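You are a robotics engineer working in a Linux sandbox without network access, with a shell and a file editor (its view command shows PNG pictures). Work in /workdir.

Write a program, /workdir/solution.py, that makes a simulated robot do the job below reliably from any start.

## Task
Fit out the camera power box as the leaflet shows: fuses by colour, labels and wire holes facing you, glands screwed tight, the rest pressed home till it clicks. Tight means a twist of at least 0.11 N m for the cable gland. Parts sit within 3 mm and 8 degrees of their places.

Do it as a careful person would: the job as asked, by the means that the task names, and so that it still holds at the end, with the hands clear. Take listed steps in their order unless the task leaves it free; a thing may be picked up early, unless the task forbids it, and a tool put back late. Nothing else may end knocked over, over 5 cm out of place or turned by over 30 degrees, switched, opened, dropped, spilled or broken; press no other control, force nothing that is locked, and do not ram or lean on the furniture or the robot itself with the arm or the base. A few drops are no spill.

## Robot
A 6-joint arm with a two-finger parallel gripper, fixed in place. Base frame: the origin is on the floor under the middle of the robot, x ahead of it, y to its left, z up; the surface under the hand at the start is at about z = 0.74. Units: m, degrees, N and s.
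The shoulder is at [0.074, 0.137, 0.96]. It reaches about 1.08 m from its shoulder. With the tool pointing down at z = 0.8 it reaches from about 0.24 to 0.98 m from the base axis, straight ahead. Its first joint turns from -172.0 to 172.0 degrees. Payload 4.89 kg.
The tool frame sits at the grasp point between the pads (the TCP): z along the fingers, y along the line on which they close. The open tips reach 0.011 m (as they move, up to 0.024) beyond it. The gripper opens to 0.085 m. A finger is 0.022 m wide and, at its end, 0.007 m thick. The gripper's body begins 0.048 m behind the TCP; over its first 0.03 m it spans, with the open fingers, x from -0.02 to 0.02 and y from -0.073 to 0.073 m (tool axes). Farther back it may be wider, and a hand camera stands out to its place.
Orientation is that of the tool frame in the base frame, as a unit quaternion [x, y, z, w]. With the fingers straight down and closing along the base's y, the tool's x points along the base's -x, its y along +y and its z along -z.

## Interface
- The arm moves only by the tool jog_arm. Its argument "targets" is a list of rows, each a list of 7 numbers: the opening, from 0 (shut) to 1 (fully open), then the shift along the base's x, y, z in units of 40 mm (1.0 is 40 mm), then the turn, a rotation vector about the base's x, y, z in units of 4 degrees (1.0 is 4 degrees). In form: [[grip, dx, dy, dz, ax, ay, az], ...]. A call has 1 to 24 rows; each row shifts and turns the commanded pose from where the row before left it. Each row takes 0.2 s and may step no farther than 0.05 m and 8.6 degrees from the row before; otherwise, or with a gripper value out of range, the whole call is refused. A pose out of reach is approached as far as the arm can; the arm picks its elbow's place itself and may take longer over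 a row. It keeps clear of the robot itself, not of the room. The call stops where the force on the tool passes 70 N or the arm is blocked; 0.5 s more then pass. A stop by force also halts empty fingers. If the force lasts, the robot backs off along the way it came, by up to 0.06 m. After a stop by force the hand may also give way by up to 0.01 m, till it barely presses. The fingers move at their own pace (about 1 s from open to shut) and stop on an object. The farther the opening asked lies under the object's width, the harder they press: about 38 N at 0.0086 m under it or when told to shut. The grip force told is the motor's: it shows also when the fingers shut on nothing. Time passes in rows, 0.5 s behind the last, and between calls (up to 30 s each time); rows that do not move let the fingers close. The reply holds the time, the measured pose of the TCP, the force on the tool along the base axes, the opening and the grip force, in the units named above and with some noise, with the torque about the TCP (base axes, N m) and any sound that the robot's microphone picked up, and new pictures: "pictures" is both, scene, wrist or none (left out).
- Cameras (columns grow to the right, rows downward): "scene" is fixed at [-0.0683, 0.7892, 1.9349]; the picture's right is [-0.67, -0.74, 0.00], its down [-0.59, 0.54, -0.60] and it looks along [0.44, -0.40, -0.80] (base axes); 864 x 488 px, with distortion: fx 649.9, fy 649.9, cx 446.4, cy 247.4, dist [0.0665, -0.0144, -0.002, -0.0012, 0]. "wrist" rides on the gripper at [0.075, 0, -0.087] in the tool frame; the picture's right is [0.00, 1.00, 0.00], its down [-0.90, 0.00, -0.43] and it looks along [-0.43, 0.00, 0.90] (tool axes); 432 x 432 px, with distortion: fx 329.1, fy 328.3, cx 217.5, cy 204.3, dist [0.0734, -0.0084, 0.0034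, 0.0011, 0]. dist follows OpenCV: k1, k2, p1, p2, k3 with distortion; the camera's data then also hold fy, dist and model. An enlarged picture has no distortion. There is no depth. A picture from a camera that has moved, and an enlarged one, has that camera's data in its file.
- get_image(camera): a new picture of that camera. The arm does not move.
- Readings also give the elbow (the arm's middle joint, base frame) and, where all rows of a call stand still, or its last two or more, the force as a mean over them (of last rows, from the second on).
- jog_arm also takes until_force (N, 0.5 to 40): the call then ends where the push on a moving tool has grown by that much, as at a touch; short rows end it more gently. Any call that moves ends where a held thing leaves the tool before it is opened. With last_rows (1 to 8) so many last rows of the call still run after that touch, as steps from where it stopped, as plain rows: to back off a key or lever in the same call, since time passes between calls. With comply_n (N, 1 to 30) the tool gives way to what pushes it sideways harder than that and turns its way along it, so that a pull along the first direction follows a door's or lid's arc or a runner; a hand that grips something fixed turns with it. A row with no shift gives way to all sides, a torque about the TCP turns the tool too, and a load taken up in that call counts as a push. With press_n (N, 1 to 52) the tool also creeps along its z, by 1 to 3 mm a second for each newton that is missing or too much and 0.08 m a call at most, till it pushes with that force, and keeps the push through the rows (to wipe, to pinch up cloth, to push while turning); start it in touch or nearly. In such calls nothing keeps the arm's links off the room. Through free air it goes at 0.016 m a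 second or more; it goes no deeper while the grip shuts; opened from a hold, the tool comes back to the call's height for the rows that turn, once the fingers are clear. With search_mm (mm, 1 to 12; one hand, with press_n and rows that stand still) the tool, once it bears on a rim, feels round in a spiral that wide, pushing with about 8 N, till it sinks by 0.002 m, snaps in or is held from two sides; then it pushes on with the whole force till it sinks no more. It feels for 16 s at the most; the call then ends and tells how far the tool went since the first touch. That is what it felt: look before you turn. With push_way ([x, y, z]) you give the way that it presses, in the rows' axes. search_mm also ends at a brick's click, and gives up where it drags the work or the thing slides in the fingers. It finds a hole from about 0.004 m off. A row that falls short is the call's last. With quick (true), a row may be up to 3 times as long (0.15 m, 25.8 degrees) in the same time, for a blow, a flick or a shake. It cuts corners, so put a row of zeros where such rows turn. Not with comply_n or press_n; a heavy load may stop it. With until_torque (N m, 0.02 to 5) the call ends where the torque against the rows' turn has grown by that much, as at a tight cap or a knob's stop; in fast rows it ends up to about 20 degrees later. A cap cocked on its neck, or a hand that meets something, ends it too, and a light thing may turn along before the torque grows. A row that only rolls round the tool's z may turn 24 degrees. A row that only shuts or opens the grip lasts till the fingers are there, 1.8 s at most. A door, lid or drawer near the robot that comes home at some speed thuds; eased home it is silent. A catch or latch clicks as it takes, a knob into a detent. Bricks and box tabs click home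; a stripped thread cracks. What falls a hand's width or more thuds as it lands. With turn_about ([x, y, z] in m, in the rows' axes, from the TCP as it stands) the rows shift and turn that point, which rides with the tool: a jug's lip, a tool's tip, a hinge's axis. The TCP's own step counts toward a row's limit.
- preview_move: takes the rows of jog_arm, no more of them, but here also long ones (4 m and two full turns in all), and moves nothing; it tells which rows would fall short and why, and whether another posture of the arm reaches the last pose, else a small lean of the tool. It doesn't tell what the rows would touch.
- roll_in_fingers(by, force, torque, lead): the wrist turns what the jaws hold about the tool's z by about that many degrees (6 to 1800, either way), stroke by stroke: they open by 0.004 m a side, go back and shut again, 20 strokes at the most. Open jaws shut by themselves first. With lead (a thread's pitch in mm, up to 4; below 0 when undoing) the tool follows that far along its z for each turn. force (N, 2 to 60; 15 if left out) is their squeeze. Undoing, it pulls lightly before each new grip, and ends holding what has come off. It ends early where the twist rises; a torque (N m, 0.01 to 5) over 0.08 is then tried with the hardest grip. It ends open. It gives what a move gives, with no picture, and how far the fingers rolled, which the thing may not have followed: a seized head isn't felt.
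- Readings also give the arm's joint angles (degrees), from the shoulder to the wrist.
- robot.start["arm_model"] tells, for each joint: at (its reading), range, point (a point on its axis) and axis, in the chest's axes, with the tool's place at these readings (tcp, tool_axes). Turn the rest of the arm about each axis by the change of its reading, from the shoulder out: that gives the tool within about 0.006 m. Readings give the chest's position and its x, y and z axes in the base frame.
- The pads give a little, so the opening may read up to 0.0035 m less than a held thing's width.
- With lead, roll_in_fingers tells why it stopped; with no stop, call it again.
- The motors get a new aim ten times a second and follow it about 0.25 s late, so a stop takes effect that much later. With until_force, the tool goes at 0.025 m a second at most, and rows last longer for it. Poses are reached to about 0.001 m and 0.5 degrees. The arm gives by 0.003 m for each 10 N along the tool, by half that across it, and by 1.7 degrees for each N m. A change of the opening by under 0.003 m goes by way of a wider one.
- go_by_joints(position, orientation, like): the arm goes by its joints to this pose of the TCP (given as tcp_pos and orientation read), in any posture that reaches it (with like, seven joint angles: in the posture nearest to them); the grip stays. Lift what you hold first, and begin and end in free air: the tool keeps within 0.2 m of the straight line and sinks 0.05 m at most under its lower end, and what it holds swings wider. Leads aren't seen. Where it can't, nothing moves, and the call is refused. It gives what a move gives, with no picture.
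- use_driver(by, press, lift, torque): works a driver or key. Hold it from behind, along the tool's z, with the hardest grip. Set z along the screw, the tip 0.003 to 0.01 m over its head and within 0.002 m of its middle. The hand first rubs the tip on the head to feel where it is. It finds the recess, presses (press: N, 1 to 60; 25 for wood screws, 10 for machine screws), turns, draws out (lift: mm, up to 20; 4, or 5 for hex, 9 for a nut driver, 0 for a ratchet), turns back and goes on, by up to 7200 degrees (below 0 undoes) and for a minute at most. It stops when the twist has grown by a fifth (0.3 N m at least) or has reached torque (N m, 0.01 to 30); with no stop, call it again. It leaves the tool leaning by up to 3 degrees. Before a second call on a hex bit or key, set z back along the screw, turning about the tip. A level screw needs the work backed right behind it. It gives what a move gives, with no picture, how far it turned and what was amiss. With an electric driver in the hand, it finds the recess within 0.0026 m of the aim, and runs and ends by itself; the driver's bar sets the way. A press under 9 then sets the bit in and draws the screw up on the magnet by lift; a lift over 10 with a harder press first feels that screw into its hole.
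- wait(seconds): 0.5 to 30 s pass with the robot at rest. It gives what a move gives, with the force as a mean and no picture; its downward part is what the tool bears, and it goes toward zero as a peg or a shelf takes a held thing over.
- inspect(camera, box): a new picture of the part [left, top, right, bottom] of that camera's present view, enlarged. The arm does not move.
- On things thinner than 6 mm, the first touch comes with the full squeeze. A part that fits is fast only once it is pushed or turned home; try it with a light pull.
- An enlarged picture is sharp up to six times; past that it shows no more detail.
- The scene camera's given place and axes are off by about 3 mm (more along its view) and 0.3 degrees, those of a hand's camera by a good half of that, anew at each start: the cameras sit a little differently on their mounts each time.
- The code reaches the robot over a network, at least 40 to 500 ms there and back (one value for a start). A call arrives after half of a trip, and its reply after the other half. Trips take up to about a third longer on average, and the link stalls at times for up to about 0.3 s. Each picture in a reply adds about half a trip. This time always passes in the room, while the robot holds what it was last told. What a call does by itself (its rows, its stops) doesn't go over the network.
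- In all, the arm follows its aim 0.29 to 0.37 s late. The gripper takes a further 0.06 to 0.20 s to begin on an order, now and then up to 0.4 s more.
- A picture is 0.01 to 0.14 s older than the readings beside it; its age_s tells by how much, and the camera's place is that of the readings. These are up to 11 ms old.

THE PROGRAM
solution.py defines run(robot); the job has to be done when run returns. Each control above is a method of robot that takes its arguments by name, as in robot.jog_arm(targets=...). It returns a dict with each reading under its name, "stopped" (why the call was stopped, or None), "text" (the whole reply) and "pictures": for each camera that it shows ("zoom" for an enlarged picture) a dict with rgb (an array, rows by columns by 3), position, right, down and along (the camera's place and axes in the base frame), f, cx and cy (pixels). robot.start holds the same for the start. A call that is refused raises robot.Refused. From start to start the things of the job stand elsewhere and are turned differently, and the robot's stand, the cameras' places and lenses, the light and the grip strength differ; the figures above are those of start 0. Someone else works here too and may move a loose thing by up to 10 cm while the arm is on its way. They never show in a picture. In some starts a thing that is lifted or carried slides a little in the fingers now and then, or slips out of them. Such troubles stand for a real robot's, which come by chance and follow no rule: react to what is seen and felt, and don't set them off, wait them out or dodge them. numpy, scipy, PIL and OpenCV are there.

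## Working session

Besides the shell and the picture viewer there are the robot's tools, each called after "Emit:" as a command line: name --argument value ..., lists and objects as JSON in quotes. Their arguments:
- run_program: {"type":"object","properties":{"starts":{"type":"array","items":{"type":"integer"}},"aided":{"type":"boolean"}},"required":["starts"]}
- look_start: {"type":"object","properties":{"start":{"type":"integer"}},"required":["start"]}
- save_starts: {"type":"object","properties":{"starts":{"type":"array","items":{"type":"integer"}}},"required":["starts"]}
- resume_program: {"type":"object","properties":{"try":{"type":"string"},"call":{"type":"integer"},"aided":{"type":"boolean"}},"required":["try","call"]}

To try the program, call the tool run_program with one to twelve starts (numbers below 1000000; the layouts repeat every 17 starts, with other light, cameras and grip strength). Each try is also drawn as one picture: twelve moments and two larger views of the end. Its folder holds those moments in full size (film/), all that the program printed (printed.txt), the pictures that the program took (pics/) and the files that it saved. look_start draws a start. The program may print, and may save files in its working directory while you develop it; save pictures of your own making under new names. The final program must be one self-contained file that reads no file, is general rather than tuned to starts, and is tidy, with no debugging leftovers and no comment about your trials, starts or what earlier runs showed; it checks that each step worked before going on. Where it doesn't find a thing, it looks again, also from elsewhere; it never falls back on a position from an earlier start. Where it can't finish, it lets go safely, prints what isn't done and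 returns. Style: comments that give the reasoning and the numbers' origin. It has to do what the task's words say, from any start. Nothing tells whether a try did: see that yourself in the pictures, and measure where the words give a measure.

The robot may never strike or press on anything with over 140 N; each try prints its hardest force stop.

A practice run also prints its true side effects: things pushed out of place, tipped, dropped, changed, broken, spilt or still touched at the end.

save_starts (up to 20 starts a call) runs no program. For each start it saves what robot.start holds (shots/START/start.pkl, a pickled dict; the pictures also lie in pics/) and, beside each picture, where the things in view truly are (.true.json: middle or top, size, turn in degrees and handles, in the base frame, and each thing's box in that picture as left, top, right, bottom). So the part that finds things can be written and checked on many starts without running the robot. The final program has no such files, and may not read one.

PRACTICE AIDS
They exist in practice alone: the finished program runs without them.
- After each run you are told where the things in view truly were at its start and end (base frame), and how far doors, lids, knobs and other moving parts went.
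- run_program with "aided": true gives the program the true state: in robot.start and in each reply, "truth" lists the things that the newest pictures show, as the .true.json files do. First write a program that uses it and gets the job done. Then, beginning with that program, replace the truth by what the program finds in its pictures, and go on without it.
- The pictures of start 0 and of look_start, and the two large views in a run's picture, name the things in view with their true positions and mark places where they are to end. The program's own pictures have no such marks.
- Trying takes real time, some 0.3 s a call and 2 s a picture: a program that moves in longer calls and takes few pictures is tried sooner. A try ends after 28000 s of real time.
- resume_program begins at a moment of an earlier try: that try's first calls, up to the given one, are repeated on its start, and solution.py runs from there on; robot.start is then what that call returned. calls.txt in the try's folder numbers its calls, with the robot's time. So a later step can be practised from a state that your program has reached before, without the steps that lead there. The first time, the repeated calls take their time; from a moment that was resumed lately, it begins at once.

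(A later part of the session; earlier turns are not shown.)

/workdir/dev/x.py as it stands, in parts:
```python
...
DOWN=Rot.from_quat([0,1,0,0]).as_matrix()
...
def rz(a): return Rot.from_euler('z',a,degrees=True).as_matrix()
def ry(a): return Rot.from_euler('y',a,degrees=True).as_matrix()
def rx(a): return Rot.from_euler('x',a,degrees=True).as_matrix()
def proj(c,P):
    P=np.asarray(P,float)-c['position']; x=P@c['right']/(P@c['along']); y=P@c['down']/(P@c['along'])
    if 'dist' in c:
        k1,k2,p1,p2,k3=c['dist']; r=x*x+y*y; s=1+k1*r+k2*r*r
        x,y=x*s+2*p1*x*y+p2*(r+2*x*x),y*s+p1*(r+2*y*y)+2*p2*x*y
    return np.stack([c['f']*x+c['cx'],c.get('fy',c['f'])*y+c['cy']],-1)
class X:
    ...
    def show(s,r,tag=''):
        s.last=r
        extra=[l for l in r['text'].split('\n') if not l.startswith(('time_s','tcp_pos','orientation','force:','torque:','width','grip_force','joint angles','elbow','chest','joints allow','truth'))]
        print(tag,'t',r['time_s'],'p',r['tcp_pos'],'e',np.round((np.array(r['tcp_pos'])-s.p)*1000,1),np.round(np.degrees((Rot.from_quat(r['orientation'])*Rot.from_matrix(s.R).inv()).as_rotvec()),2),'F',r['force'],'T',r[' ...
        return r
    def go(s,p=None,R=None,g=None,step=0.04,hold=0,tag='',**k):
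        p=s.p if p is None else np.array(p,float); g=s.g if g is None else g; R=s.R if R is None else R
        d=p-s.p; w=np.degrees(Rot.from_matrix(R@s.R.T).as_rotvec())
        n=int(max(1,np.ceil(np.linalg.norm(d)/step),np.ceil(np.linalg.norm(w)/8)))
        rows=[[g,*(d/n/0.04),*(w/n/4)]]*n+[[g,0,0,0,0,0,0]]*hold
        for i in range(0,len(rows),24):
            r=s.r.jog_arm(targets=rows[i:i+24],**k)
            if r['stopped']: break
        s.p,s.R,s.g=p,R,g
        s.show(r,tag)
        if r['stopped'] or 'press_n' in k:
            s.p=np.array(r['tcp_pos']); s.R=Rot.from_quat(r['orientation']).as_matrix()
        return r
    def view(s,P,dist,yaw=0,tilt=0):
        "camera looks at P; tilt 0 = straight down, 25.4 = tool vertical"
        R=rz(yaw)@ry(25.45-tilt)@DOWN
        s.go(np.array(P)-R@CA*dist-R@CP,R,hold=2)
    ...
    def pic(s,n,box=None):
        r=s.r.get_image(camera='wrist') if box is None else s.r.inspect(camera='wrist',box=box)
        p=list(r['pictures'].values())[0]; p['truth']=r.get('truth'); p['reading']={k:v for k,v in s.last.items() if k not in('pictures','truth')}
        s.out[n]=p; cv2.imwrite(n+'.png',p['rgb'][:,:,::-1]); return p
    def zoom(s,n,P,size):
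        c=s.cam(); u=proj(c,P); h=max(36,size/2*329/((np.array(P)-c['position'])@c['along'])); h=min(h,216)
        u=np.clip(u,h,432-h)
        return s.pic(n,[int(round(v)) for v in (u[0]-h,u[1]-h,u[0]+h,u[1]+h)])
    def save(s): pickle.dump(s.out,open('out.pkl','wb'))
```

View /workdir/v/a.png

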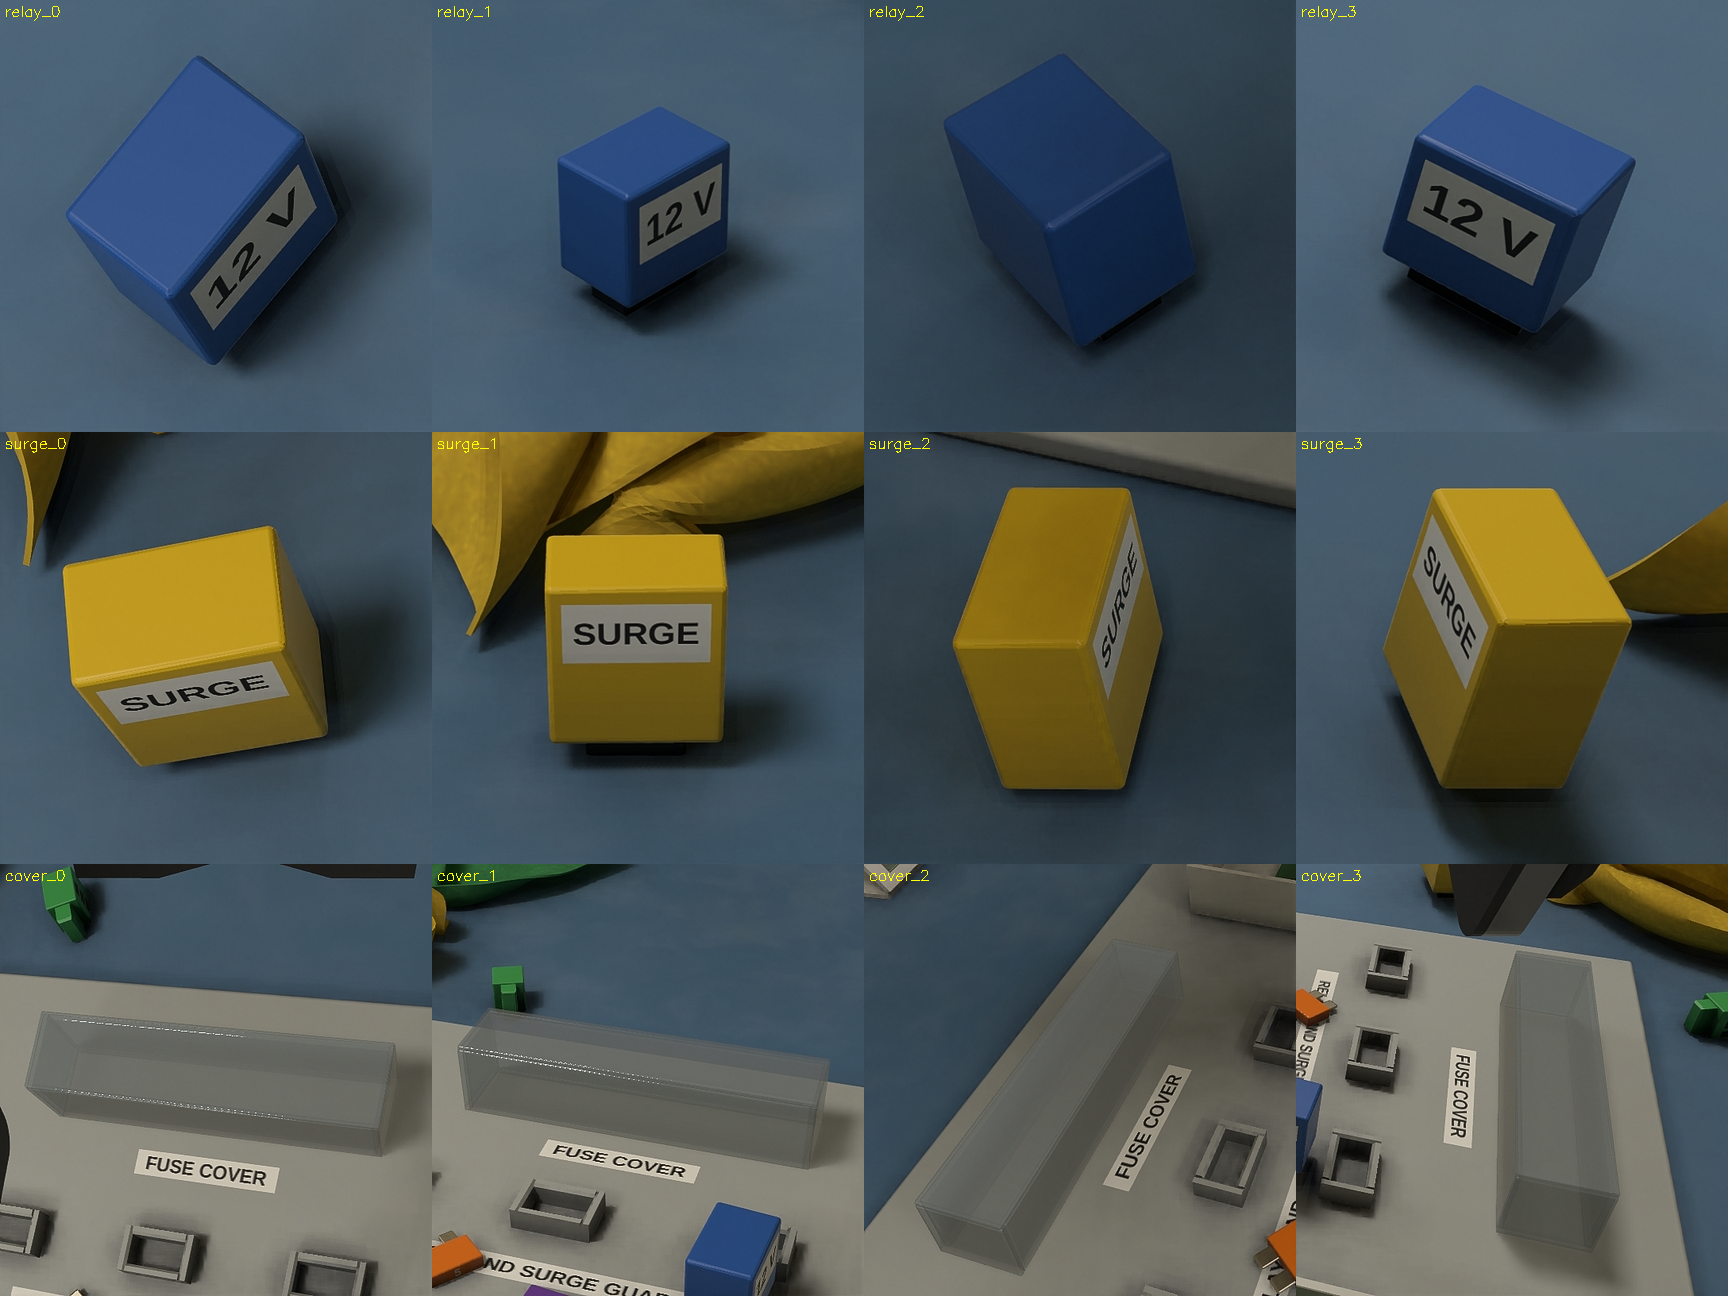

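View /workdir/v/b.png

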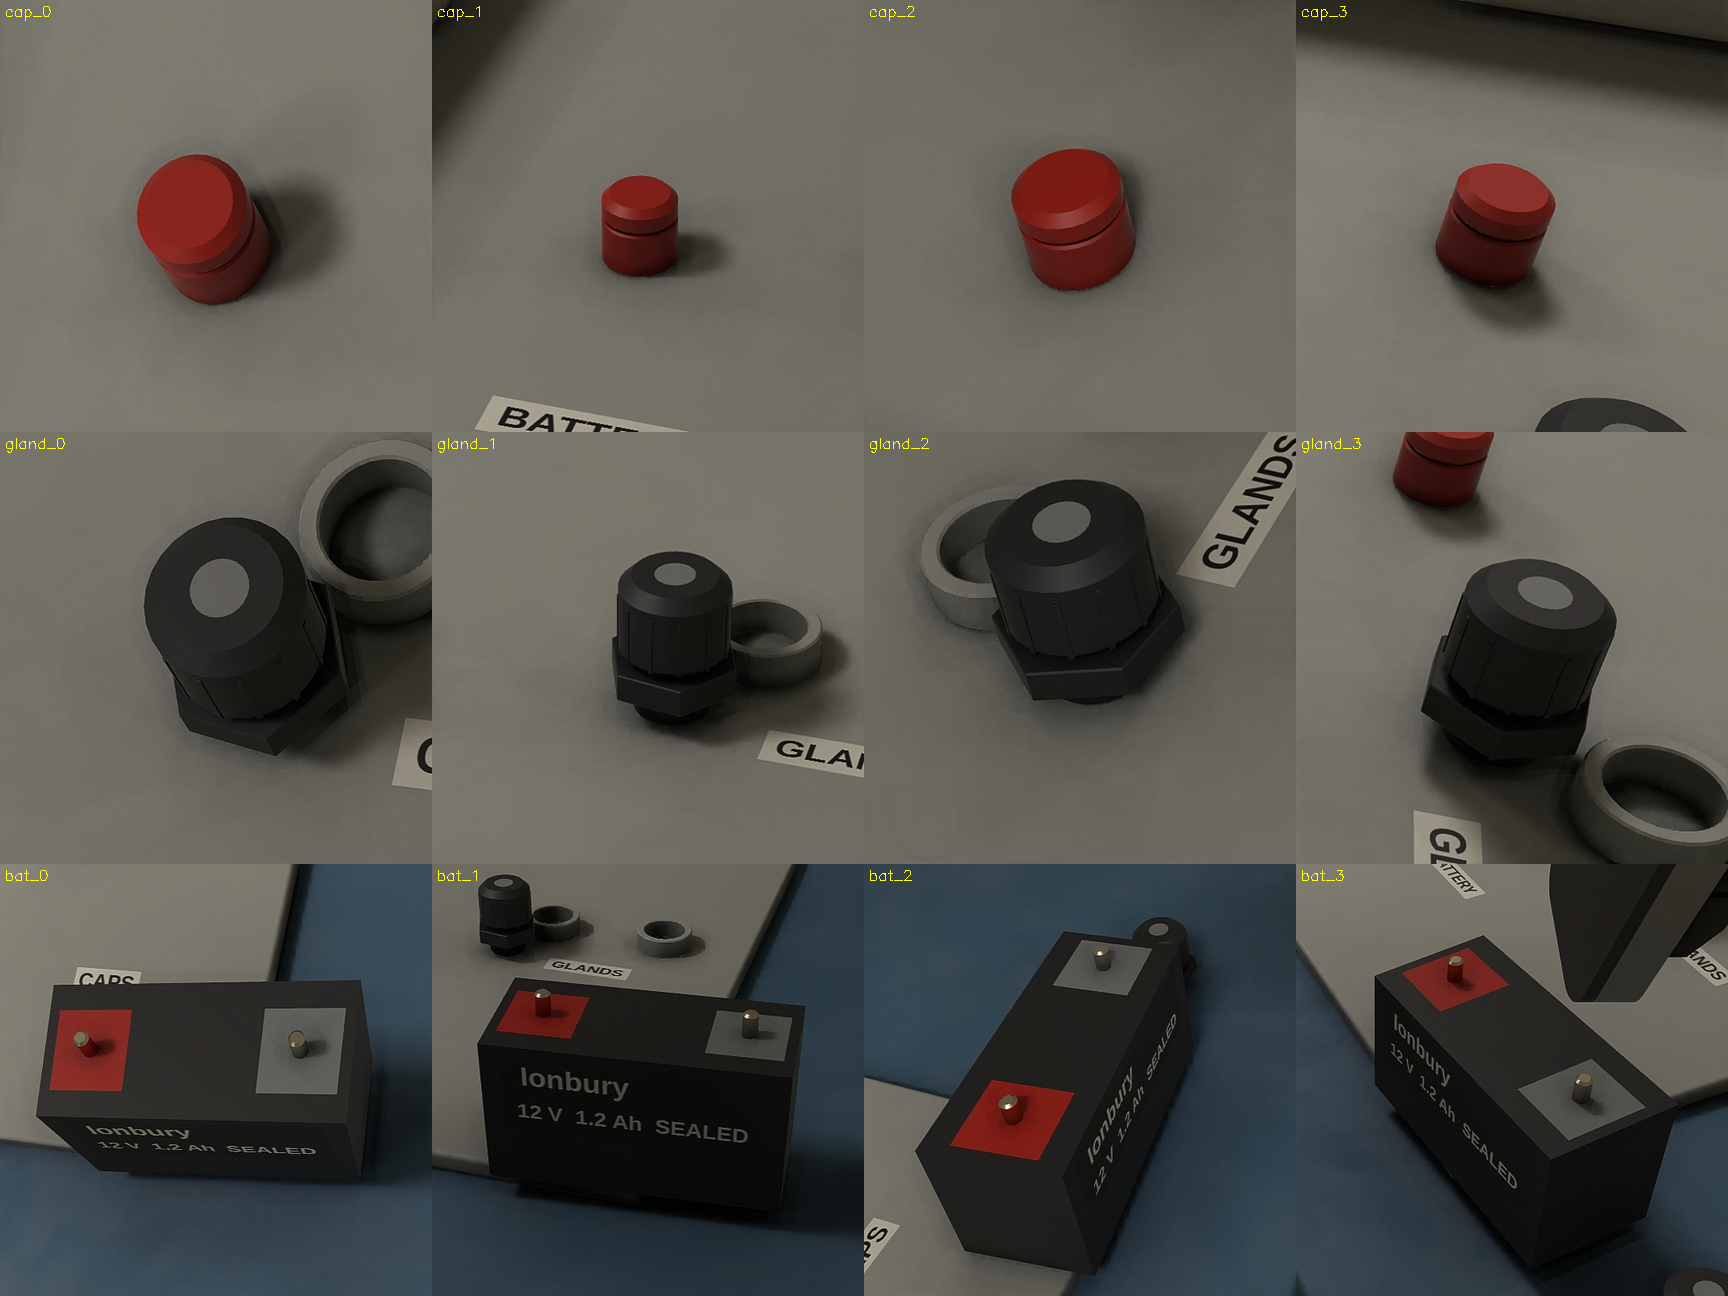

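```bash
cd /workdir; sed -i "s/if r\['stopped'\]: break/if r['stopped'] or 'out of reach' in r['text']: break/; s/if r\['stopped'\] or 'press_n' in k:/if r['stopped'] or 'press_n' in k or 'out of reach' in r['text']:/" dev/x.py
cat > solution.py <<'EOF'
import sys; sys.path.insert(0,'/workdir/dev')
from x import *
def run(robot):
    x=X(robot); t0=time.time(); print(time.ctime())
    cov=[t for t in robot.start['truth'] if t['name']=='fuse cover'][0]['centre']
    o=np.array([cov[0]-0.7,cov[1]-0.44,0])
    B=np.array([0.575,0.218,0.76])+o; G=np.array([0.535,0.09,0.76])+o; Y=np.array([0.625,0.088,0.76])+o
    def settle():
        for i in range(2): x.show(robot.wait(seconds=0.5),'  w')
    for k,(yaw,tilt,d) in enumerate([(0,0,.26),(0,40,.27),(80,40,.27),(150,25,.22),(80,10,.33),(0,25,.2),(-80,40,.27),(-140,25,.25),(-60,25,.25)]):
        x.view(B+[0,-0.03,0],d,yaw,tilt); settle()
        x.pic('full%d'%k); x.zoom('pcb%d'%k,B,0.17)
        if k in (0,1,2,6):
            x.zoom('a%d'%k,B+[-0.03,-0.035,0],0.06); x.zoom('b%d'%k,B+[0.0,0.045,0],0.06); x.zoom('c%d'%k,B+[0.05,-0.045,0],0.06); x.zoom('g%d'%k,G,0.09); x.zoom('y%d'%k,Y,0.12)
    H=np.array([0.56,0.44,0.75])+o
    for k,(yaw,tilt,d) in enumerate([(0,0,.26),(0,45,.27),(80,40,.27)]):
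        x.view(H,d,yaw,tilt); settle(); x.pic('Hfull%d'%k); x.zoom('H%d'%k,H,0.24); x.zoom('h%d'%k,H+[-0.025,0.0,0],0.08)
    H=np.array([0.58,-0.09,0.75])+o
    for k,(yaw,tilt,d) in enumerate([(0,0,.26),(0,45,.27),(-80,40,.27)]):
        x.view(H,d,yaw,tilt); settle(); x.pic('Gfull%d'%k); x.zoom('G%d'%k,H,0.11)
    x.go(np.array([0.66,-0.03,0.85])+o,DOWN)
    for g in (1,0.7,0.5,0.35,0.22,0.1,0):
        x.go(g=g); x.pic('fing%03d'%(g*100),[0,0,432,432]); x.pic('fingz%03d'%(g*100),[126,180,306,360])
    x.go(np.array([0.45,0.45,1.1]),rz(-45)@DOWN,g=0.3)
    for k,R in enumerate([rz(-45)@DOWN,rz(45)@DOWN,rz(45)@rx(-50)@DOWN,rz(-45)@ry(50)@DOWN]):
        x.go(R=R); settle()
        sc=robot.start['pictures']['scene']; u=proj(sc,x.p-x.R[:,2]*0.07)
        try:
            r=robot.inspect(camera='scene',box=[int(u[0]-130),int(u[1]-73),int(u[0]+130),int(u[1]+73)]); p=r['pictures']['zoom']; p['reading']={k:v for k,v in x.last.items() if k not in('pictures','truth')}; x.out['hand%d'%k]=p; cv2.imwrite('hand%d.png'%k,p['rgb'][:,:,::-1])
        except robot.Refused as e: print(e)
    print(time.time()-t0,time.ctime())
    x.save()
EOF
```

```text
(no output)
```

Emit:
run_program --starts '[0,1,5,10]' --aided true

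```text
start 0: the program ran to its end; ended at 146 s after 137 calls; force stops 0; side effects: none; picture: runs/004_start0/film.png
truly, at the start (base frame, m): standby battery middle [0.463, -0.197, 0.778], turned 5.0 degrees; purple blade fuse middle [0.445, 0.32, 0.751], turned 6.0 degrees; green terminal block middle [0.776, 0.525, 0.748], turned -2.0 degrees; orange blade fuse middle [0.605, 0.478, 0.751], turned -126.0 degrees; green terminal block middle [0.414, 0.38, 0.751], turned 165.0 degrees; red blade fuse middle [0.459, 0.388, 0.751], turned -30.0 degrees; green terminal block middle [0.478, 0.499, 0.759], turned -100.0 degrees; purple blade fuse middle [0.588, 0.437, 0.751], turned -76.0 degrees; green terminal block middle [0.473, 0.348, 0.759], turned -12.0 degrees; pink blade fuse middle [0.475, 0.455, 0.751], turned -151.0 degrees; green terminal block middle [0.409, 0.503, 0.751], turned -86.0 degrees; plug-in relay middle [0.606, 0.385, 0.764], turned -6.0 degrees; plug-in relay middle [0.504, 0.643, 0.756], turned -31.0 degrees; surge guard middle [0.655, 0.619, 0.761], turned -74.0 degrees; fuse cover middle [0.7, 0.44, 0.762], turned -90.0 degrees; red terminal cap middle [0.584, -0.027, 0.755], turned 35.0 degrees
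truly, at the end (base frame, m): standby battery middle [0.463, -0.197, 0.778], turned 5.0 degrees; purple blade fuse middle [0.445, 0.32, 0.751], turned 6.0 degrees; green terminal block middle [0.776, 0.525, 0.748], turned -2.0 degrees; orange blade fuse middle [0.605, 0.478, 0.751], turned -126.0 degrees; green terminal block middle [0.414, 0.38, 0.751], turned 165.0 degrees; red blade fuse middle [0.459, 0.388, 0.751], turned -30.0 degrees; green terminal block middle [0.478, 0.499, 0.759], turned -100.0 degrees; purple blade fuse middle [0.588, 0.437, 0.751], turned -76.0 degrees; green terminal block middle [0.473, 0.348, 0.759], turned -12.0 degrees; pink blade fuse middle [0.475, 0.455, 0.751], turned -151.0 degrees; green terminal block middle [0.409, 0.503, 0.751], turned -86.0 degrees; plug-in relay middle [0.606, 0.385, 0.764], turned -6.0 degrees; plug-in relay middle [0.504, 0.643, 0.756], turned -31.0 degrees; surge guard middle [0.655, 0.619, 0.761], turned -74.0 degrees; fuse cover middle [0.7, 0.44, 0.762], turned -90.0 degrees; red terminal cap middle [0.584, -0.027, 0.755], turned 35.0 degrees
, 0.03, 0.04]']
 t 116.8 p [0.6572, -0.0309, 0.8499] e [-2.8 -0.9 -0.1] [-0.23  0.23 -0.34] F [0.3, 0.1, -0.4] T [-0.04, 0.0, 0.01] w 0.0086 0.0 None ['mean force: [-0.07, 0.04, -0.02]']
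 t 118.8 p [0.6572, -0.0309, 0.8499] e [-2.8 -0.9 -0.1] [-0.23  0.23 -0.34] F [0.4, -0.8, -0.7] T [0.02, 0.01, 0.03] w 0.0002 30.5 None ['mean force: [-0.15, -0.07, -0.07]']
 t 123.4 p [0.4476, 0.447, 1.1012] e [-2.4 -3.   1.2] [-0.21  0.09 -0.18] F [0.3, 0.0, -0.9] T [-0.06, 0.01, -0.03] w 0.0263 0.1 None []
 t 124.5 p [0.4472, 0.4468, 1.1015] e [-2.8 -3.2  1.5] [-0.17  0.19 -0.03] F [-0.3, -0.4, 0.1] T [0.01, -0.03, 0.03] w 0.0263 0.1 None ['mean force: [-0.24, -0.01, 0.03]']
  w t 125.7 p [0.4472, 0.4469, 1.1015] e [-2.8 -3.1  1.5] [-0.17  0.19 -0.03] F [0.5, 0.1, 0.3] T [0.03, 0.01, 0.01] w 0.0263 0.0 None ['mean force: [0.33, 0.04, -0.15]']
  w t 127.0 p [0.4472, 0.4469, 1.1015] e [-2.8 -3.1  1.5] [-0.17  0.19 -0.03] F [0.1, -0.2, 0.7] T [0.0, -0.01, -0.01] w 0.0263 0.1 None ['mean force: [0.07, 0.11, 0.22]']
 t 130.6 p [0.4481, 0.4481, 1.1006] e [-1.9 -1.9  0.6] [-0.11 -0.04 -0.33] F [0.2, -0.4, -0.6] T [0.06, 0.0, 0.0] w 0.0263 0.1 None []
  w t 131.8 p [0.4481, 0.4481, 1.1005] e [-1.9 -1.9  0.5] [-0.11 -0.04 -0.44] F [-0.6, -0.1, 0.2] T [0.02, 0.02, -0.01] w 0.0263 0.0 None ['mean force: [-0.13, 0.28, 0.13]']
  w t 133.1 p [0.4481, 0.4481, 1.1005] e [-1.9 -1.9  0.5] [-0.11 -0.04 -0.44] F [0.1, -0.5, 0.1] T [0.0, 0.01, 0.03] w 0.0263 0.3 None ['mean force: [-0.05, 0.11, 0.07]']
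 t 135.7 p [0.4465, 0.4493, 1.1005] e [-3.5 -0.7  0.5] [ 0.   -0.07 -0.34] F [0.3, 0.4, 0.4] T [0.02, 0.0, -0.02] w 0.0263 0.1 None []
  w t 137.0 p [0.4465, 0.4492, 1.1004] e [-3.5 -0.8  0.4] [ 0.   -0.07 -0.34] F [0.5, 1.0, 0.6] T [-0.02, 0.01, -0.06] w 0.0263 0.0 None ['mean force: [-0.08, 0.11, 0.17]']
  w t 138.2 p [0.4465, 0.4492, 1.1004] e [-3.5 -0.8  0.4] [ 0.   -0.07 -0.34] F [1.0, 0.2, 0.5] T [-0.01, -0.01, 0.03] w 0.0263 0.1 None ['mean force: [0.04, -0.02, 0.1]']
 t 142.7 p [0.4468, 0.4489, 1.1012] e [-3.2 -1.1  1.2] [-0.19  0.16 -0.04] F [0.5, -0.3, 0.4] T [0.01, -0.01, -0.01] w 0.0263 0.0 None []
  w t 143.9 p [0.4468, 0.4489, 1.1012] e [-3.2 -1.1  1.2] [-0.24  0.18  0.1 ] F [-0.1, -0.5, 0.0] T [0.0, -0.02, 0.02] w 0.0263 0.1 None ['mean force: [-0.3, 0.02, 0.18]']
  w t 145.1 p [0.4468, 0.4489, 1.1012] e [-3.2 -1.1  1.2] [-0.24  0.18  0.1 ] F [-1.1, 0.0, -0.3] T [-0.01, 0.02, -0.02] w 0.0263 0.0 None ['mean force: [0.12, 0.1, 0.07]']
147.74262380599976 Tue Dec 22 13:42:28 2026

start 1: the program ran to its end; ended at 151 s after 137 calls; force stops 0; side effects: none; picture: runs/004_start1/film.png
truly, at the start (base frame, m): standby battery middle [0.501, -0.058, 0.778], turned -108.0 degrees; purple blade fuse middle [0.502, 0.472, 0.751], turned -32.0 degrees; green terminal block middle [0.602, 0.405, 0.759], turned -30.0 degrees; orange blade fuse middle [0.58, 0.497, 0.751], turned -47.0 degrees; green terminal block middle [0.592, 0.436, 0.759], turned 95.0 degrees; red blade fuse middle [0.532, 0.372, 0.751], turned -127.0 degrees; green terminal block middle [0.51, 0.199, 0.759], turned 79.0 degrees; purple blade fuse middle [0.47, 0.55, 0.743], turned -86.0 degrees; green terminal block middle [0.462, 0.228, 0.751], turned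 145.0 degrees; pink blade fuse middle [0.554, 0.423, 0.758], turned 21.0 degrees; green terminal block middle [0.864, 0.173, 0.751], turned -113.0 degrees; plug-in relay middle [0.454, 0.391, 0.754], turned 55.0 degrees; plug-in relay middle [0.657, 0.389, 0.764], turned -172.0 degrees; surge guard middle [0.598, 0.592, 0.761], turned 21.0 degrees; fuse cover middle [0.75, 0.44, 0.762], turned -90.0 degrees; red terminal cap middle [0.717, -0.167, 0.755], turned 179.0 degrees
truly, at the end (base frame, m): standby battery middle [0.501, -0.058, 0.778], turned -108.0 degrees; purple blade fuse middle [0.502, 0.472, 0.751], turned -32.0 degrees; green terminal block middle [0.602, 0.405, 0.759], turned -30.0 degrees; orange blade fuse middle [0.58, 0.497, 0.751], turned -47.0 degrees; green terminal block middle [0.592, 0.436, 0.759], turned 95.0 degrees; red blade fuse middle [0.532, 0.372, 0.751], turned -127.0 degrees; green terminal block middle [0.51, 0.199, 0.759], turned 79.0 degrees; purple blade fuse middle [0.47, 0.55, 0.743], turned -86.0 degrees; green terminal block middle [0.462, 0.228, 0.751], turned 145.0 degrees; pink blade fuse middle [0.554, 0.423, 0.758], turned 21.0 degrees; green terminal block middle [0.864, 0.173, 0.751], turned -113.0 degrees; plug-in relay middle [0.454, 0.391, 0.754], turned 55.0 degrees; plug-in relay middle [0.657, 0.389, 0.764], turned -172.0 degrees; surge guard middle [0.598, 0.592, 0.761], turned 21.0 degrees; fuse cover middle [0.75, 0.44, 0.762], turned -90.0 degrees; red terminal cap middle [0.717, -0.167, 0.755], turned 179.0 degrees
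rce: [0.01, -0.15, -0.1]']
 t 121.3 p [0.7078, -0.0306, 0.8504] e [-2.2 -0.6  0.4] [-0.11  0.34 -0.34] F [-0.3, -0.9, -0.2] T [0.02, 0.03, 0.02] w 0.0086 0.1 None ['mean force: [-0.29, -0.12, -0.01]']
 t 123.4 p [0.7078, -0.0306, 0.8504] e [-2.2 -0.6  0.4] [-0.11  0.34 -0.34] F [0.3, 0.3, -0.3] T [0.03, 0.03, 0.0] w 0.0001 25.7 None ['mean force: [0.17, 0.05, -0.16]']
 t 128.2 p [0.447, 0.4493, 1.0996] e [-3.  -0.7 -0.4] [0.04 0.11 0.23] F [-0.7, -0.3, -0.5] T [-0.01, 0.01, -0.03] w 0.0259 0.1 None []
 t 129.3 p [0.447, 0.4492, 1.0996] e [-3.  -0.8 -0.4] [ 0.09  0.21 -0.28] F [-0.5, -1.0, -0.5] T [0.03, 0.0, -0.02] w 0.0259 0.0 None ['mean force: [0.18, 0.1, -0.11]']
  w t 130.6 p [0.447, 0.4492, 1.0996] e [-3.  -0.8 -0.4] [ 0.09  0.21 -0.28] F [-0.9, 0.4, 0.4] T [0.01, 0.01, 0.03] w 0.0259 0.1 None ['mean force: [0.13, 0.25, -0.21]']
  w t 131.8 p [0.4471, 0.4492, 1.0996] e [-2.9 -0.8 -0.4] [ 0.09  0.21 -0.28] F [0.5, 0.2, -0.1] T [-0.03, -0.01, 0.0] w 0.0259 0.1 None ['mean force: [-0.03, 0.15, -0.18]']
 t 135.6 p [0.447, 0.4493, 1.0995] e [-3.  -0.7 -0.5] [-0.19  0.17  0.03] F [0.0, 0.0, 0.4] T [0.02, -0.01, 0.01] w 0.0259 0.0 None []
  w t 136.8 p [0.447, 0.4493, 1.0995] e [-3.  -0.7 -0.5] [-0.19  0.17 -0.08] F [-0.1, -1.0, 0.5] T [-0.04, 0.04, 0.02] w 0.0259 0.1 None ['mean force: [0.1, 0.04, 0.12]']
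  w t 138.0 p [0.447, 0.4493, 1.0995] e [-3.  -0.7 -0.5] [-0.19  0.17 -0.08] F [0.4, 0.4, 0.5] T [-0.01, 0.04, -0.03] w 0.0259 0.1 None ['mean force: [0.44, 0.07, -0.01]']
 t 140.7 p [0.4472, 0.4495, 1.0999] e [-2.8 -0.5 -0.1] [ 0.24  0.03 -0.34] F [0.6, -0.2, 0.0] T [0.02, 0.0, 0.05] w 0.0259 0.1 None []
  w t 142.0 p [0.4472, 0.4494, 1.0999] e [-2.8 -0.6 -0.1] [ 0.22  0.08 -0.25] F [-0.4, 0.3, -0.8] T [-0.01, 0.0, -0.01] w 0.0259 0.1 None ['mean force: [-0.03, 0.05, 0.04]']
  w t 143.2 p [0.4472, 0.4494, 1.1] e [-2.8 -0.6  0. ] [ 0.22  0.08 -0.25] F [-0.3, 0.3, -0.7] T [0.0, -0.03, 0.0] w 0.0259 0.0 None ['mean force: [0.24, 0.13, 0.17]']
 t 147.8 p [0.4474, 0.4494, 1.1001] e [-2.6 -0.6  0.1] [-0.23  0.45 -0.09] F [0.0, -0.6, -0.2] T [-0.01, -0.02, 0.01] w 0.0259 0.1 None []
  w t 149.0 p [0.4474, 0.4493, 1.1] e [-2.6 -0.7  0. ] [-0.18  0.32 -0.15] F [0.4, 0.8, -0.7] T [-0.01, -0.02, -0.05] w 0.0259 0.0 None ['mean force: [0.25, 0.08, -0.11]']
  w t 150.2 p [0.4474, 0.4493, 1.1] e [-2.6 -0.7  0. ] [-0.18  0.32 -0.15] F [0.1, 0.4, 0.2] T [-0.02, 0.01, -0.02] w 0.0259 0.2 None ['mean force: [0.14, -0.1, 0.04]']
153.29221391677856 Tue Dec 22 13:42:37 2026

start 5: the program ran to its end; ended at 138 s after 137 calls; force stops 0; side effects: none; picture: runs/004_start5/film.png
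truly, at the start (base frame, m): standby battery middle [0.551, -0.124, 0.778], turned 56.0 degrees; purple blade fuse middle [0.509, 0.349, 0.751], turned -71.0 degrees; green terminal block middle [0.589, 0.496, 0.759], turned -70.0 degrees; orange blade fuse middle [0.517, 0.427, 0.751], turned 158.0 degrees; green terminal block middle [0.475, 0.542, 0.751], turned 150.0 degrees; red blade fuse middle [0.577, 0.288, 0.751], turned 35.0 degrees; green terminal block middle [0.785, 0.12, 0.759], turned -124.0 degrees; purple blade fuse middle [0.472, 0.489, 0.743], turned 57.0 degrees; green terminal block middle [0.647, 0.302, 0.759], turned -88.0 degrees; pink blade fuse middle [0.547, 0.379, 0.751], turned -28.0 degrees; green terminal block middle [0.519, 0.087, 0.759], turned -135.0 degrees; plug-in relay middle [0.526, 0.499, 0.764], turned -129.0 degrees; plug-in relay middle [0.458, 0.242, 0.754], turned 180.0 degrees; surge guard middle [0.593, 0.368, 0.769], turned 12.0 degrees; fuse cover middle [0.75, 0.39, 0.762], turned -90.0 degrees; red terminal cap middle [0.468, 0.064, 0.747], turned -115.0 degrees
truly, at the end (base frame, m): standby battery middle [0.551, -0.124, 0.778], turned 56.0 degrees; purple blade fuse middle [0.509, 0.349, 0.751], turned -71.0 degrees; green terminal block middle [0.589, 0.496, 0.759], turned -70.0 degrees; orange blade fuse middle [0.517, 0.427, 0.751], turned 158.0 degrees; green terminal block middle [0.475, 0.542, 0.751], turned 150.0 degrees; red blade fuse middle [0.577, 0.288, 0.751], turned 35.0 degrees; green terminal block middle [0.785, 0.12, 0.759], turned -124.0 degrees; purple blade fuse middle [0.472, 0.489, 0.743], turned 57.0 degrees; green terminal block middle [0.647, 0.302, 0.759], turned -88.0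 degrees; pink blade fuse middle [0.547, 0.379, 0.751], turned -28.0 degrees; green terminal block middle [0.519, 0.087, 0.759], turned -135.0 degrees; plug-in relay middle [0.526, 0.499, 0.764], turned -129.0 degrees; plug-in relay middle [0.458, 0.242, 0.754], turned 180.0 degrees; surge guard middle [0.593, 0.368, 0.769], turned 12.0 degrees; fuse cover middle [0.75, 0.39, 0.762], turned -90.0 degrees; red terminal cap middle [0.468, 0.064, 0.747], turned -115.0 degrees
force: [0.06, -0.19, 0.04]']
 t 110.3 p [0.7084, -0.0818, 0.8512] e [-1.6 -1.8  1.2] [ 0.23  0.11 -0.11] F [-0.6, 0.8, -0.8] T [0.02, 0.03, -0.05] w 0.0085 0.1 None ['mean force: [0.07, -0.23, 0.05]']
 t 112.1 p [0.7084, -0.0818, 0.8512] e [-1.6 -1.8  1.2] [ 0.23  0.11 -0.11] F [0.2, 0.2, -0.3] T [-0.02, -0.05, 0.03] w 0.0001 16.4 None ['mean force: [0.14, -0.15, -0.1]']
 t 117.0 p [0.4456, 0.449, 1.1002] e [-4.4 -1.   0.2] [ 0.03  0.36 -0.28] F [-0.4, 0.0, -0.5] T [0.02, 0.0, 0.02] w 0.026 0.1 None []
 t 118.0 p [0.4456, 0.449, 1.1002] e [-4.4 -1.   0.2] [ 0.03  0.36 -0.18] F [-0.6, 0.3, -0.6] T [-0.02, 0.0, -0.01] w 0.026 0.1 None ['mean force: [-0.4, 0.23, -0.01]']
  w t 119.1 p [0.4456, 0.449, 1.1002] e [-4.4 -1.   0.2] [ 0.03  0.36 -0.18] F [-0.3, -0.1, 1.0] T [0.05, -0.03, -0.02] w 0.026 0.0 None ['mean force: [0.1, -0.04, 0.28]']
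  w t 120.3 p [0.4456, 0.449, 1.1002] e [-4.4 -1.   0.2] [ 0.03  0.36 -0.18] F [-0.6, -0.3, -0.8] T [0.0, 0.0, 0.01] w 0.026 0.0 None ['mean force: [0.08, 0.0, -0.03]']
 t 123.8 p [0.4475, 0.4493, 1.0999] e [-2.5 -0.7 -0.1] [-0.24  0.27 -0.44] F [0.4, -0.1, 0.8] T [-0.01, 0.02, -0.01] w 0.026 0.1 None []
  w t 125.0 p [0.4475, 0.4493, 1.0999] e [-2.5 -0.7 -0.1] [-0.24  0.27 -0.48] F [-0.2, 0.5, -0.5] T [0.03, 0.01, 0.04] w 0.026 0.0 None ['mean force: [-0.23, 0.09, 0.22]']
  w t 126.1 p [0.4475, 0.4493, 1.0999] e [-2.5 -0.7 -0.1] [-0.24  0.27 -0.48] F [-0.1, -0.5, 0.0] T [-0.02, -0.01, 0.04] w 0.026 0.1 None ['mean force: [0.1, 0.14, 0.09]']
 t 128.6 p [0.4479, 0.4497, 1.0992] e [-2.1 -0.3 -0.8] [ 0.04  0.23 -0.36] F [-0.3, 1.1, -0.5] T [-0.01, -0.02, 0.01] w 0.026 0.1 None []
  w t 129.8 p [0.4479, 0.4496, 1.0992] e [-2.1 -0.4 -0.8] [ 0.04  0.23 -0.36] F [0.7, -1.1, -0.4] T [0.01, 0.0, -0.03] w 0.026 0.1 None ['mean force: [-0.15, 0.08, 0.01]']
  w t 131.0 p [0.4479, 0.4496, 1.0992] e [-2.1 -0.4 -0.8] [ 0.04  0.23 -0.36] F [0.2, -0.6, -0.4] T [0.01, 0.01, -0.02] w 0.026 0.1 None ['mean force: [0.29, -0.13, -0.06]']
 t 135.3 p [0.4482, 0.4496, 1.1002] e [-1.8 -0.4  0.2] [ 0.    0.35 -0.08] F [-0.2, -0.8, 0.0] T [0.0, -0.08, 0.01] w 0.026 0.0 None []
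  w t 136.4 p [0.4481, 0.4495, 1.1] e [-1.9 -0.5  0. ] [-0.05  0.38  0.06] F [1.0, 0.5, -0.2] T [-0.01, 0.0, 0.0] w 0.026 0.1 None ['mean force: [0.03, -0.04, 0.1]']
  w t 137.7 p [0.4481, 0.4495, 1.1] e [-1.9 -0.5  0. ] [-0.05  0.38  0.06] F [-0.2, 0.5, 0.0] T [-0.01, -0.01, -0.02] w 0.026 0.0 None ['mean force: [0.07, 0.09, -0.06]']
146.75428009033203 Tue Dec 22 13:42:27 2026

start 10: the program ran to its end; ended at 121 s after 137 calls; force stops 0; side effects: none; picture: runs/004_start10/film.png
truly, at the start (base frame, m): standby battery middle [0.511, -0.01, 0.778], turned 82.0 degrees; purple blade fuse middle [0.383, 0.488, 0.743], turned 23.0 degrees; green terminal block middle [0.366, 0.393, 0.751], turned -93.0 degrees; orange blade fuse middle [0.391, 0.595, 0.743], turned 98.0 degrees; green terminal block middle [0.401, 0.464, 0.759], turned -148.0 degrees; red blade fuse middle [0.486, 0.451, 0.751], turned -27.0 degrees; green terminal block middle [0.439, 0.616, 0.751], turned -33.0 degrees; purple blade fuse middle [0.442, 0.56, 0.751], turned -86.0 degrees; green terminal block middle [0.357, 0.441, 0.751], turned 167.0 degrees; pink blade fuse middle [0.363, 0.479, 0.743], turned 82.0 degrees; green terminal block middle [0.643, 0.621, 0.751], turned -111.0 degrees; plug-in relay middle [0.483, 0.602, 0.756], turned -55.0 degrees; plug-in relay middle [0.354, 0.231, 0.754], turned -20.0 degrees; surge guard middle [0.489, 0.405, 0.769], turned 102.0 degrees; fuse cover middle [0.65, 0.44, 0.762], turned -90.0 degrees; red terminal cap middle [0.405, 0.015, 0.755], turned -145.0 degrees
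truly, at the end (base frame, m): standby battery middle [0.511, -0.01, 0.778], turned 82.0 degrees; purple blade fuse middle [0.383, 0.488, 0.743], turned 23.0 degrees; green terminal block middle [0.366, 0.393, 0.751], turned -93.0 degrees; orange blade fuse middle [0.391, 0.595, 0.743], turned 98.0 degrees; green terminal block middle [0.401, 0.464, 0.759], turned -148.0 degrees; red blade fuse middle [0.486, 0.451, 0.751], turned -27.0 degrees; green terminal block middle [0.439, 0.616, 0.751], turned -33.0 degrees; purple blade fuse middle [0.442, 0.56, 0.751], turned -86.0 degrees; green terminal block middle [0.357, 0.441, 0.751], turned 167.0 degrees; pink blade fuse middle [0.363, 0.479, 0.743], turned 82.0 degrees; green terminal block middle [0.643, 0.621, 0.751], turned -111.0 degrees; plug-in relay middle [0.483, 0.602, 0.756], turned -55.0 degrees; plug-in relay middle [0.354, 0.231, 0.754], turned -20.0 degrees; surge guard middle [0.489, 0.405, 0.769], turned 102.0 degrees; fuse cover middle [0.65, 0.44, 0.762], turned -90.0 degrees; red terminal cap middle [0.405, 0.015, 0.755], turned -145.0 degrees
['mean force: [-0.16, 0.1, -0.1]']
 t 95.8 p [0.6073, -0.0314, 0.8493] e [-2.7 -1.4 -0.7] [-0.11  0.11 -0.11] F [0.0, -0.1, -0.4] T [0.02, 0.03, 0.01] w 0.0083 0.0 None ['mean force: [0.0, -0.06, -0.12]']
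 t 97.2 p [0.6073, -0.0314, 0.8493] e [-2.7 -1.4 -0.7] [-0.11  0.11 -0.11] F [0.0, -0.2, 0.6] T [0.01, 0.0, 0.03] w 0.0 32.0 None ['mean force: [-0.08, 0.11, 0.1]']
 t 101.2 p [0.446, 0.449, 1.0992] e [-4.  -1.  -0.8] [-0.11  0.04 -0.18] F [0.5, 0.0, -0.7] T [0.0, 0.01, 0.01] w 0.0259 0.1 None []
 t 102.2 p [0.4463, 0.4488, 1.0991] e [-3.7 -1.2 -0.9] [ 0.    0.   -0.18] F [0.1, -0.1, 0.1] T [-0.06, 0.01, 0.03] w 0.0259 0.1 None ['mean force: [-0.14, 0.33, -0.05]']
  w t 103.2 p [0.4463, 0.4488, 1.0991] e [-3.7 -1.2 -0.9] [ 0.    0.   -0.18] F [0.0, -0.1, 0.2] T [-0.02, 0.02, -0.06] w 0.0259 0.1 None ['mean force: [0.16, -0.01, -0.01]']
  w t 104.3 p [0.4463, 0.4488, 1.0991] e [-3.7 -1.2 -0.9] [ 0.    0.   -0.18] F [-0.8, 0.3, -0.6] T [-0.01, 0.0, 0.01] w 0.0259 0.1 None ['mean force: [0.24, 0.04, 0.19]']
 t 107.8 p [0.4463, 0.4487, 1.1002] e [-3.7 -1.3  0.2] [0.11 0.04 0.03] F [0.7, -0.8, 0.2] T [-0.02, -0.02, 0.01] w 0.0259 0.0 None []
  w t 108.9 p [0.4463, 0.4487, 1.1001] e [-3.7 -1.3  0.1] [ 0.11  0.04 -0.08] F [0.2, -0.1, 0.2] T [0.02, 0.01, 0.0] w 0.0259 0.1 None ['mean force: [0.12, 0.01, -0.21]']
  w t 110.0 p [0.4463, 0.4487, 1.1001] e [-3.7 -1.3  0.1] [ 0.11  0.04 -0.08] F [-1.0, 0.6, 0.4] T [-0.01, 0.01, 0.0] w 0.0259 0.1 None ['mean force: [-0.38, -0.19, 0.08]']
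 t 112.3 p [0.4467, 0.4489, 1.1] e [-3.3 -1.1  0. ] [ 0.12  0.04 -0.27] F [-0.1, 0.1, -0.5] T [-0.01, -0.01, 0.03] w 0.0259 0.1 None []
  w t 113.4 p [0.4468, 0.4488, 1.0999] e [-3.2 -1.2 -0.1] [ 0.04  0.11 -0.27] F [-0.6, -0.8, -0.3] T [0.0, 0.03, 0.01] w 0.0259 0.1 None ['mean force: [0.11, 0.01, -0.01]']
  w t 114.5 p [0.4468, 0.4488, 1.0999] e [-3.2 -1.2 -0.1] [ 0.04  0.11 -0.27] F [-0.5, 0.8, -0.5] T [0.01, 0.04, -0.03] w 0.0259 0.1 None ['mean force: [0.1, -0.01, 0.0]']
 t 118.7 p [0.4471, 0.4486, 1.1001] e [-2.9 -1.4  0.1] [-0.14  0.14 -0.18] F [0.4, 0.1, 0.2] T [0.02, 0.04, -0.01] w 0.0259 0.1 None []
  w t 119.8 p [0.4472, 0.4485, 1.1] e [-2.8 -1.5  0. ] [-0.07  0.16 -0.36] F [0.2, 0.8, -0.7] T [0.04, 0.03, 0.02] w 0.0259 0.0 None ['mean force: [-0.02, 0.02, 0.09]']
  w t 120.8 p [0.4472, 0.4485, 1.1] e [-2.8 -1.5  0. ] [-0.07  0.16 -0.36] F [0.2, 0.1, 0.1] T [-0.02, -0.02, 0.05] w 0.0259 0.1 None ['mean force: [-0.17, -0.17, 0.15]']
138.9097592830658 Tue Dec 22 13:42:20 2026
```

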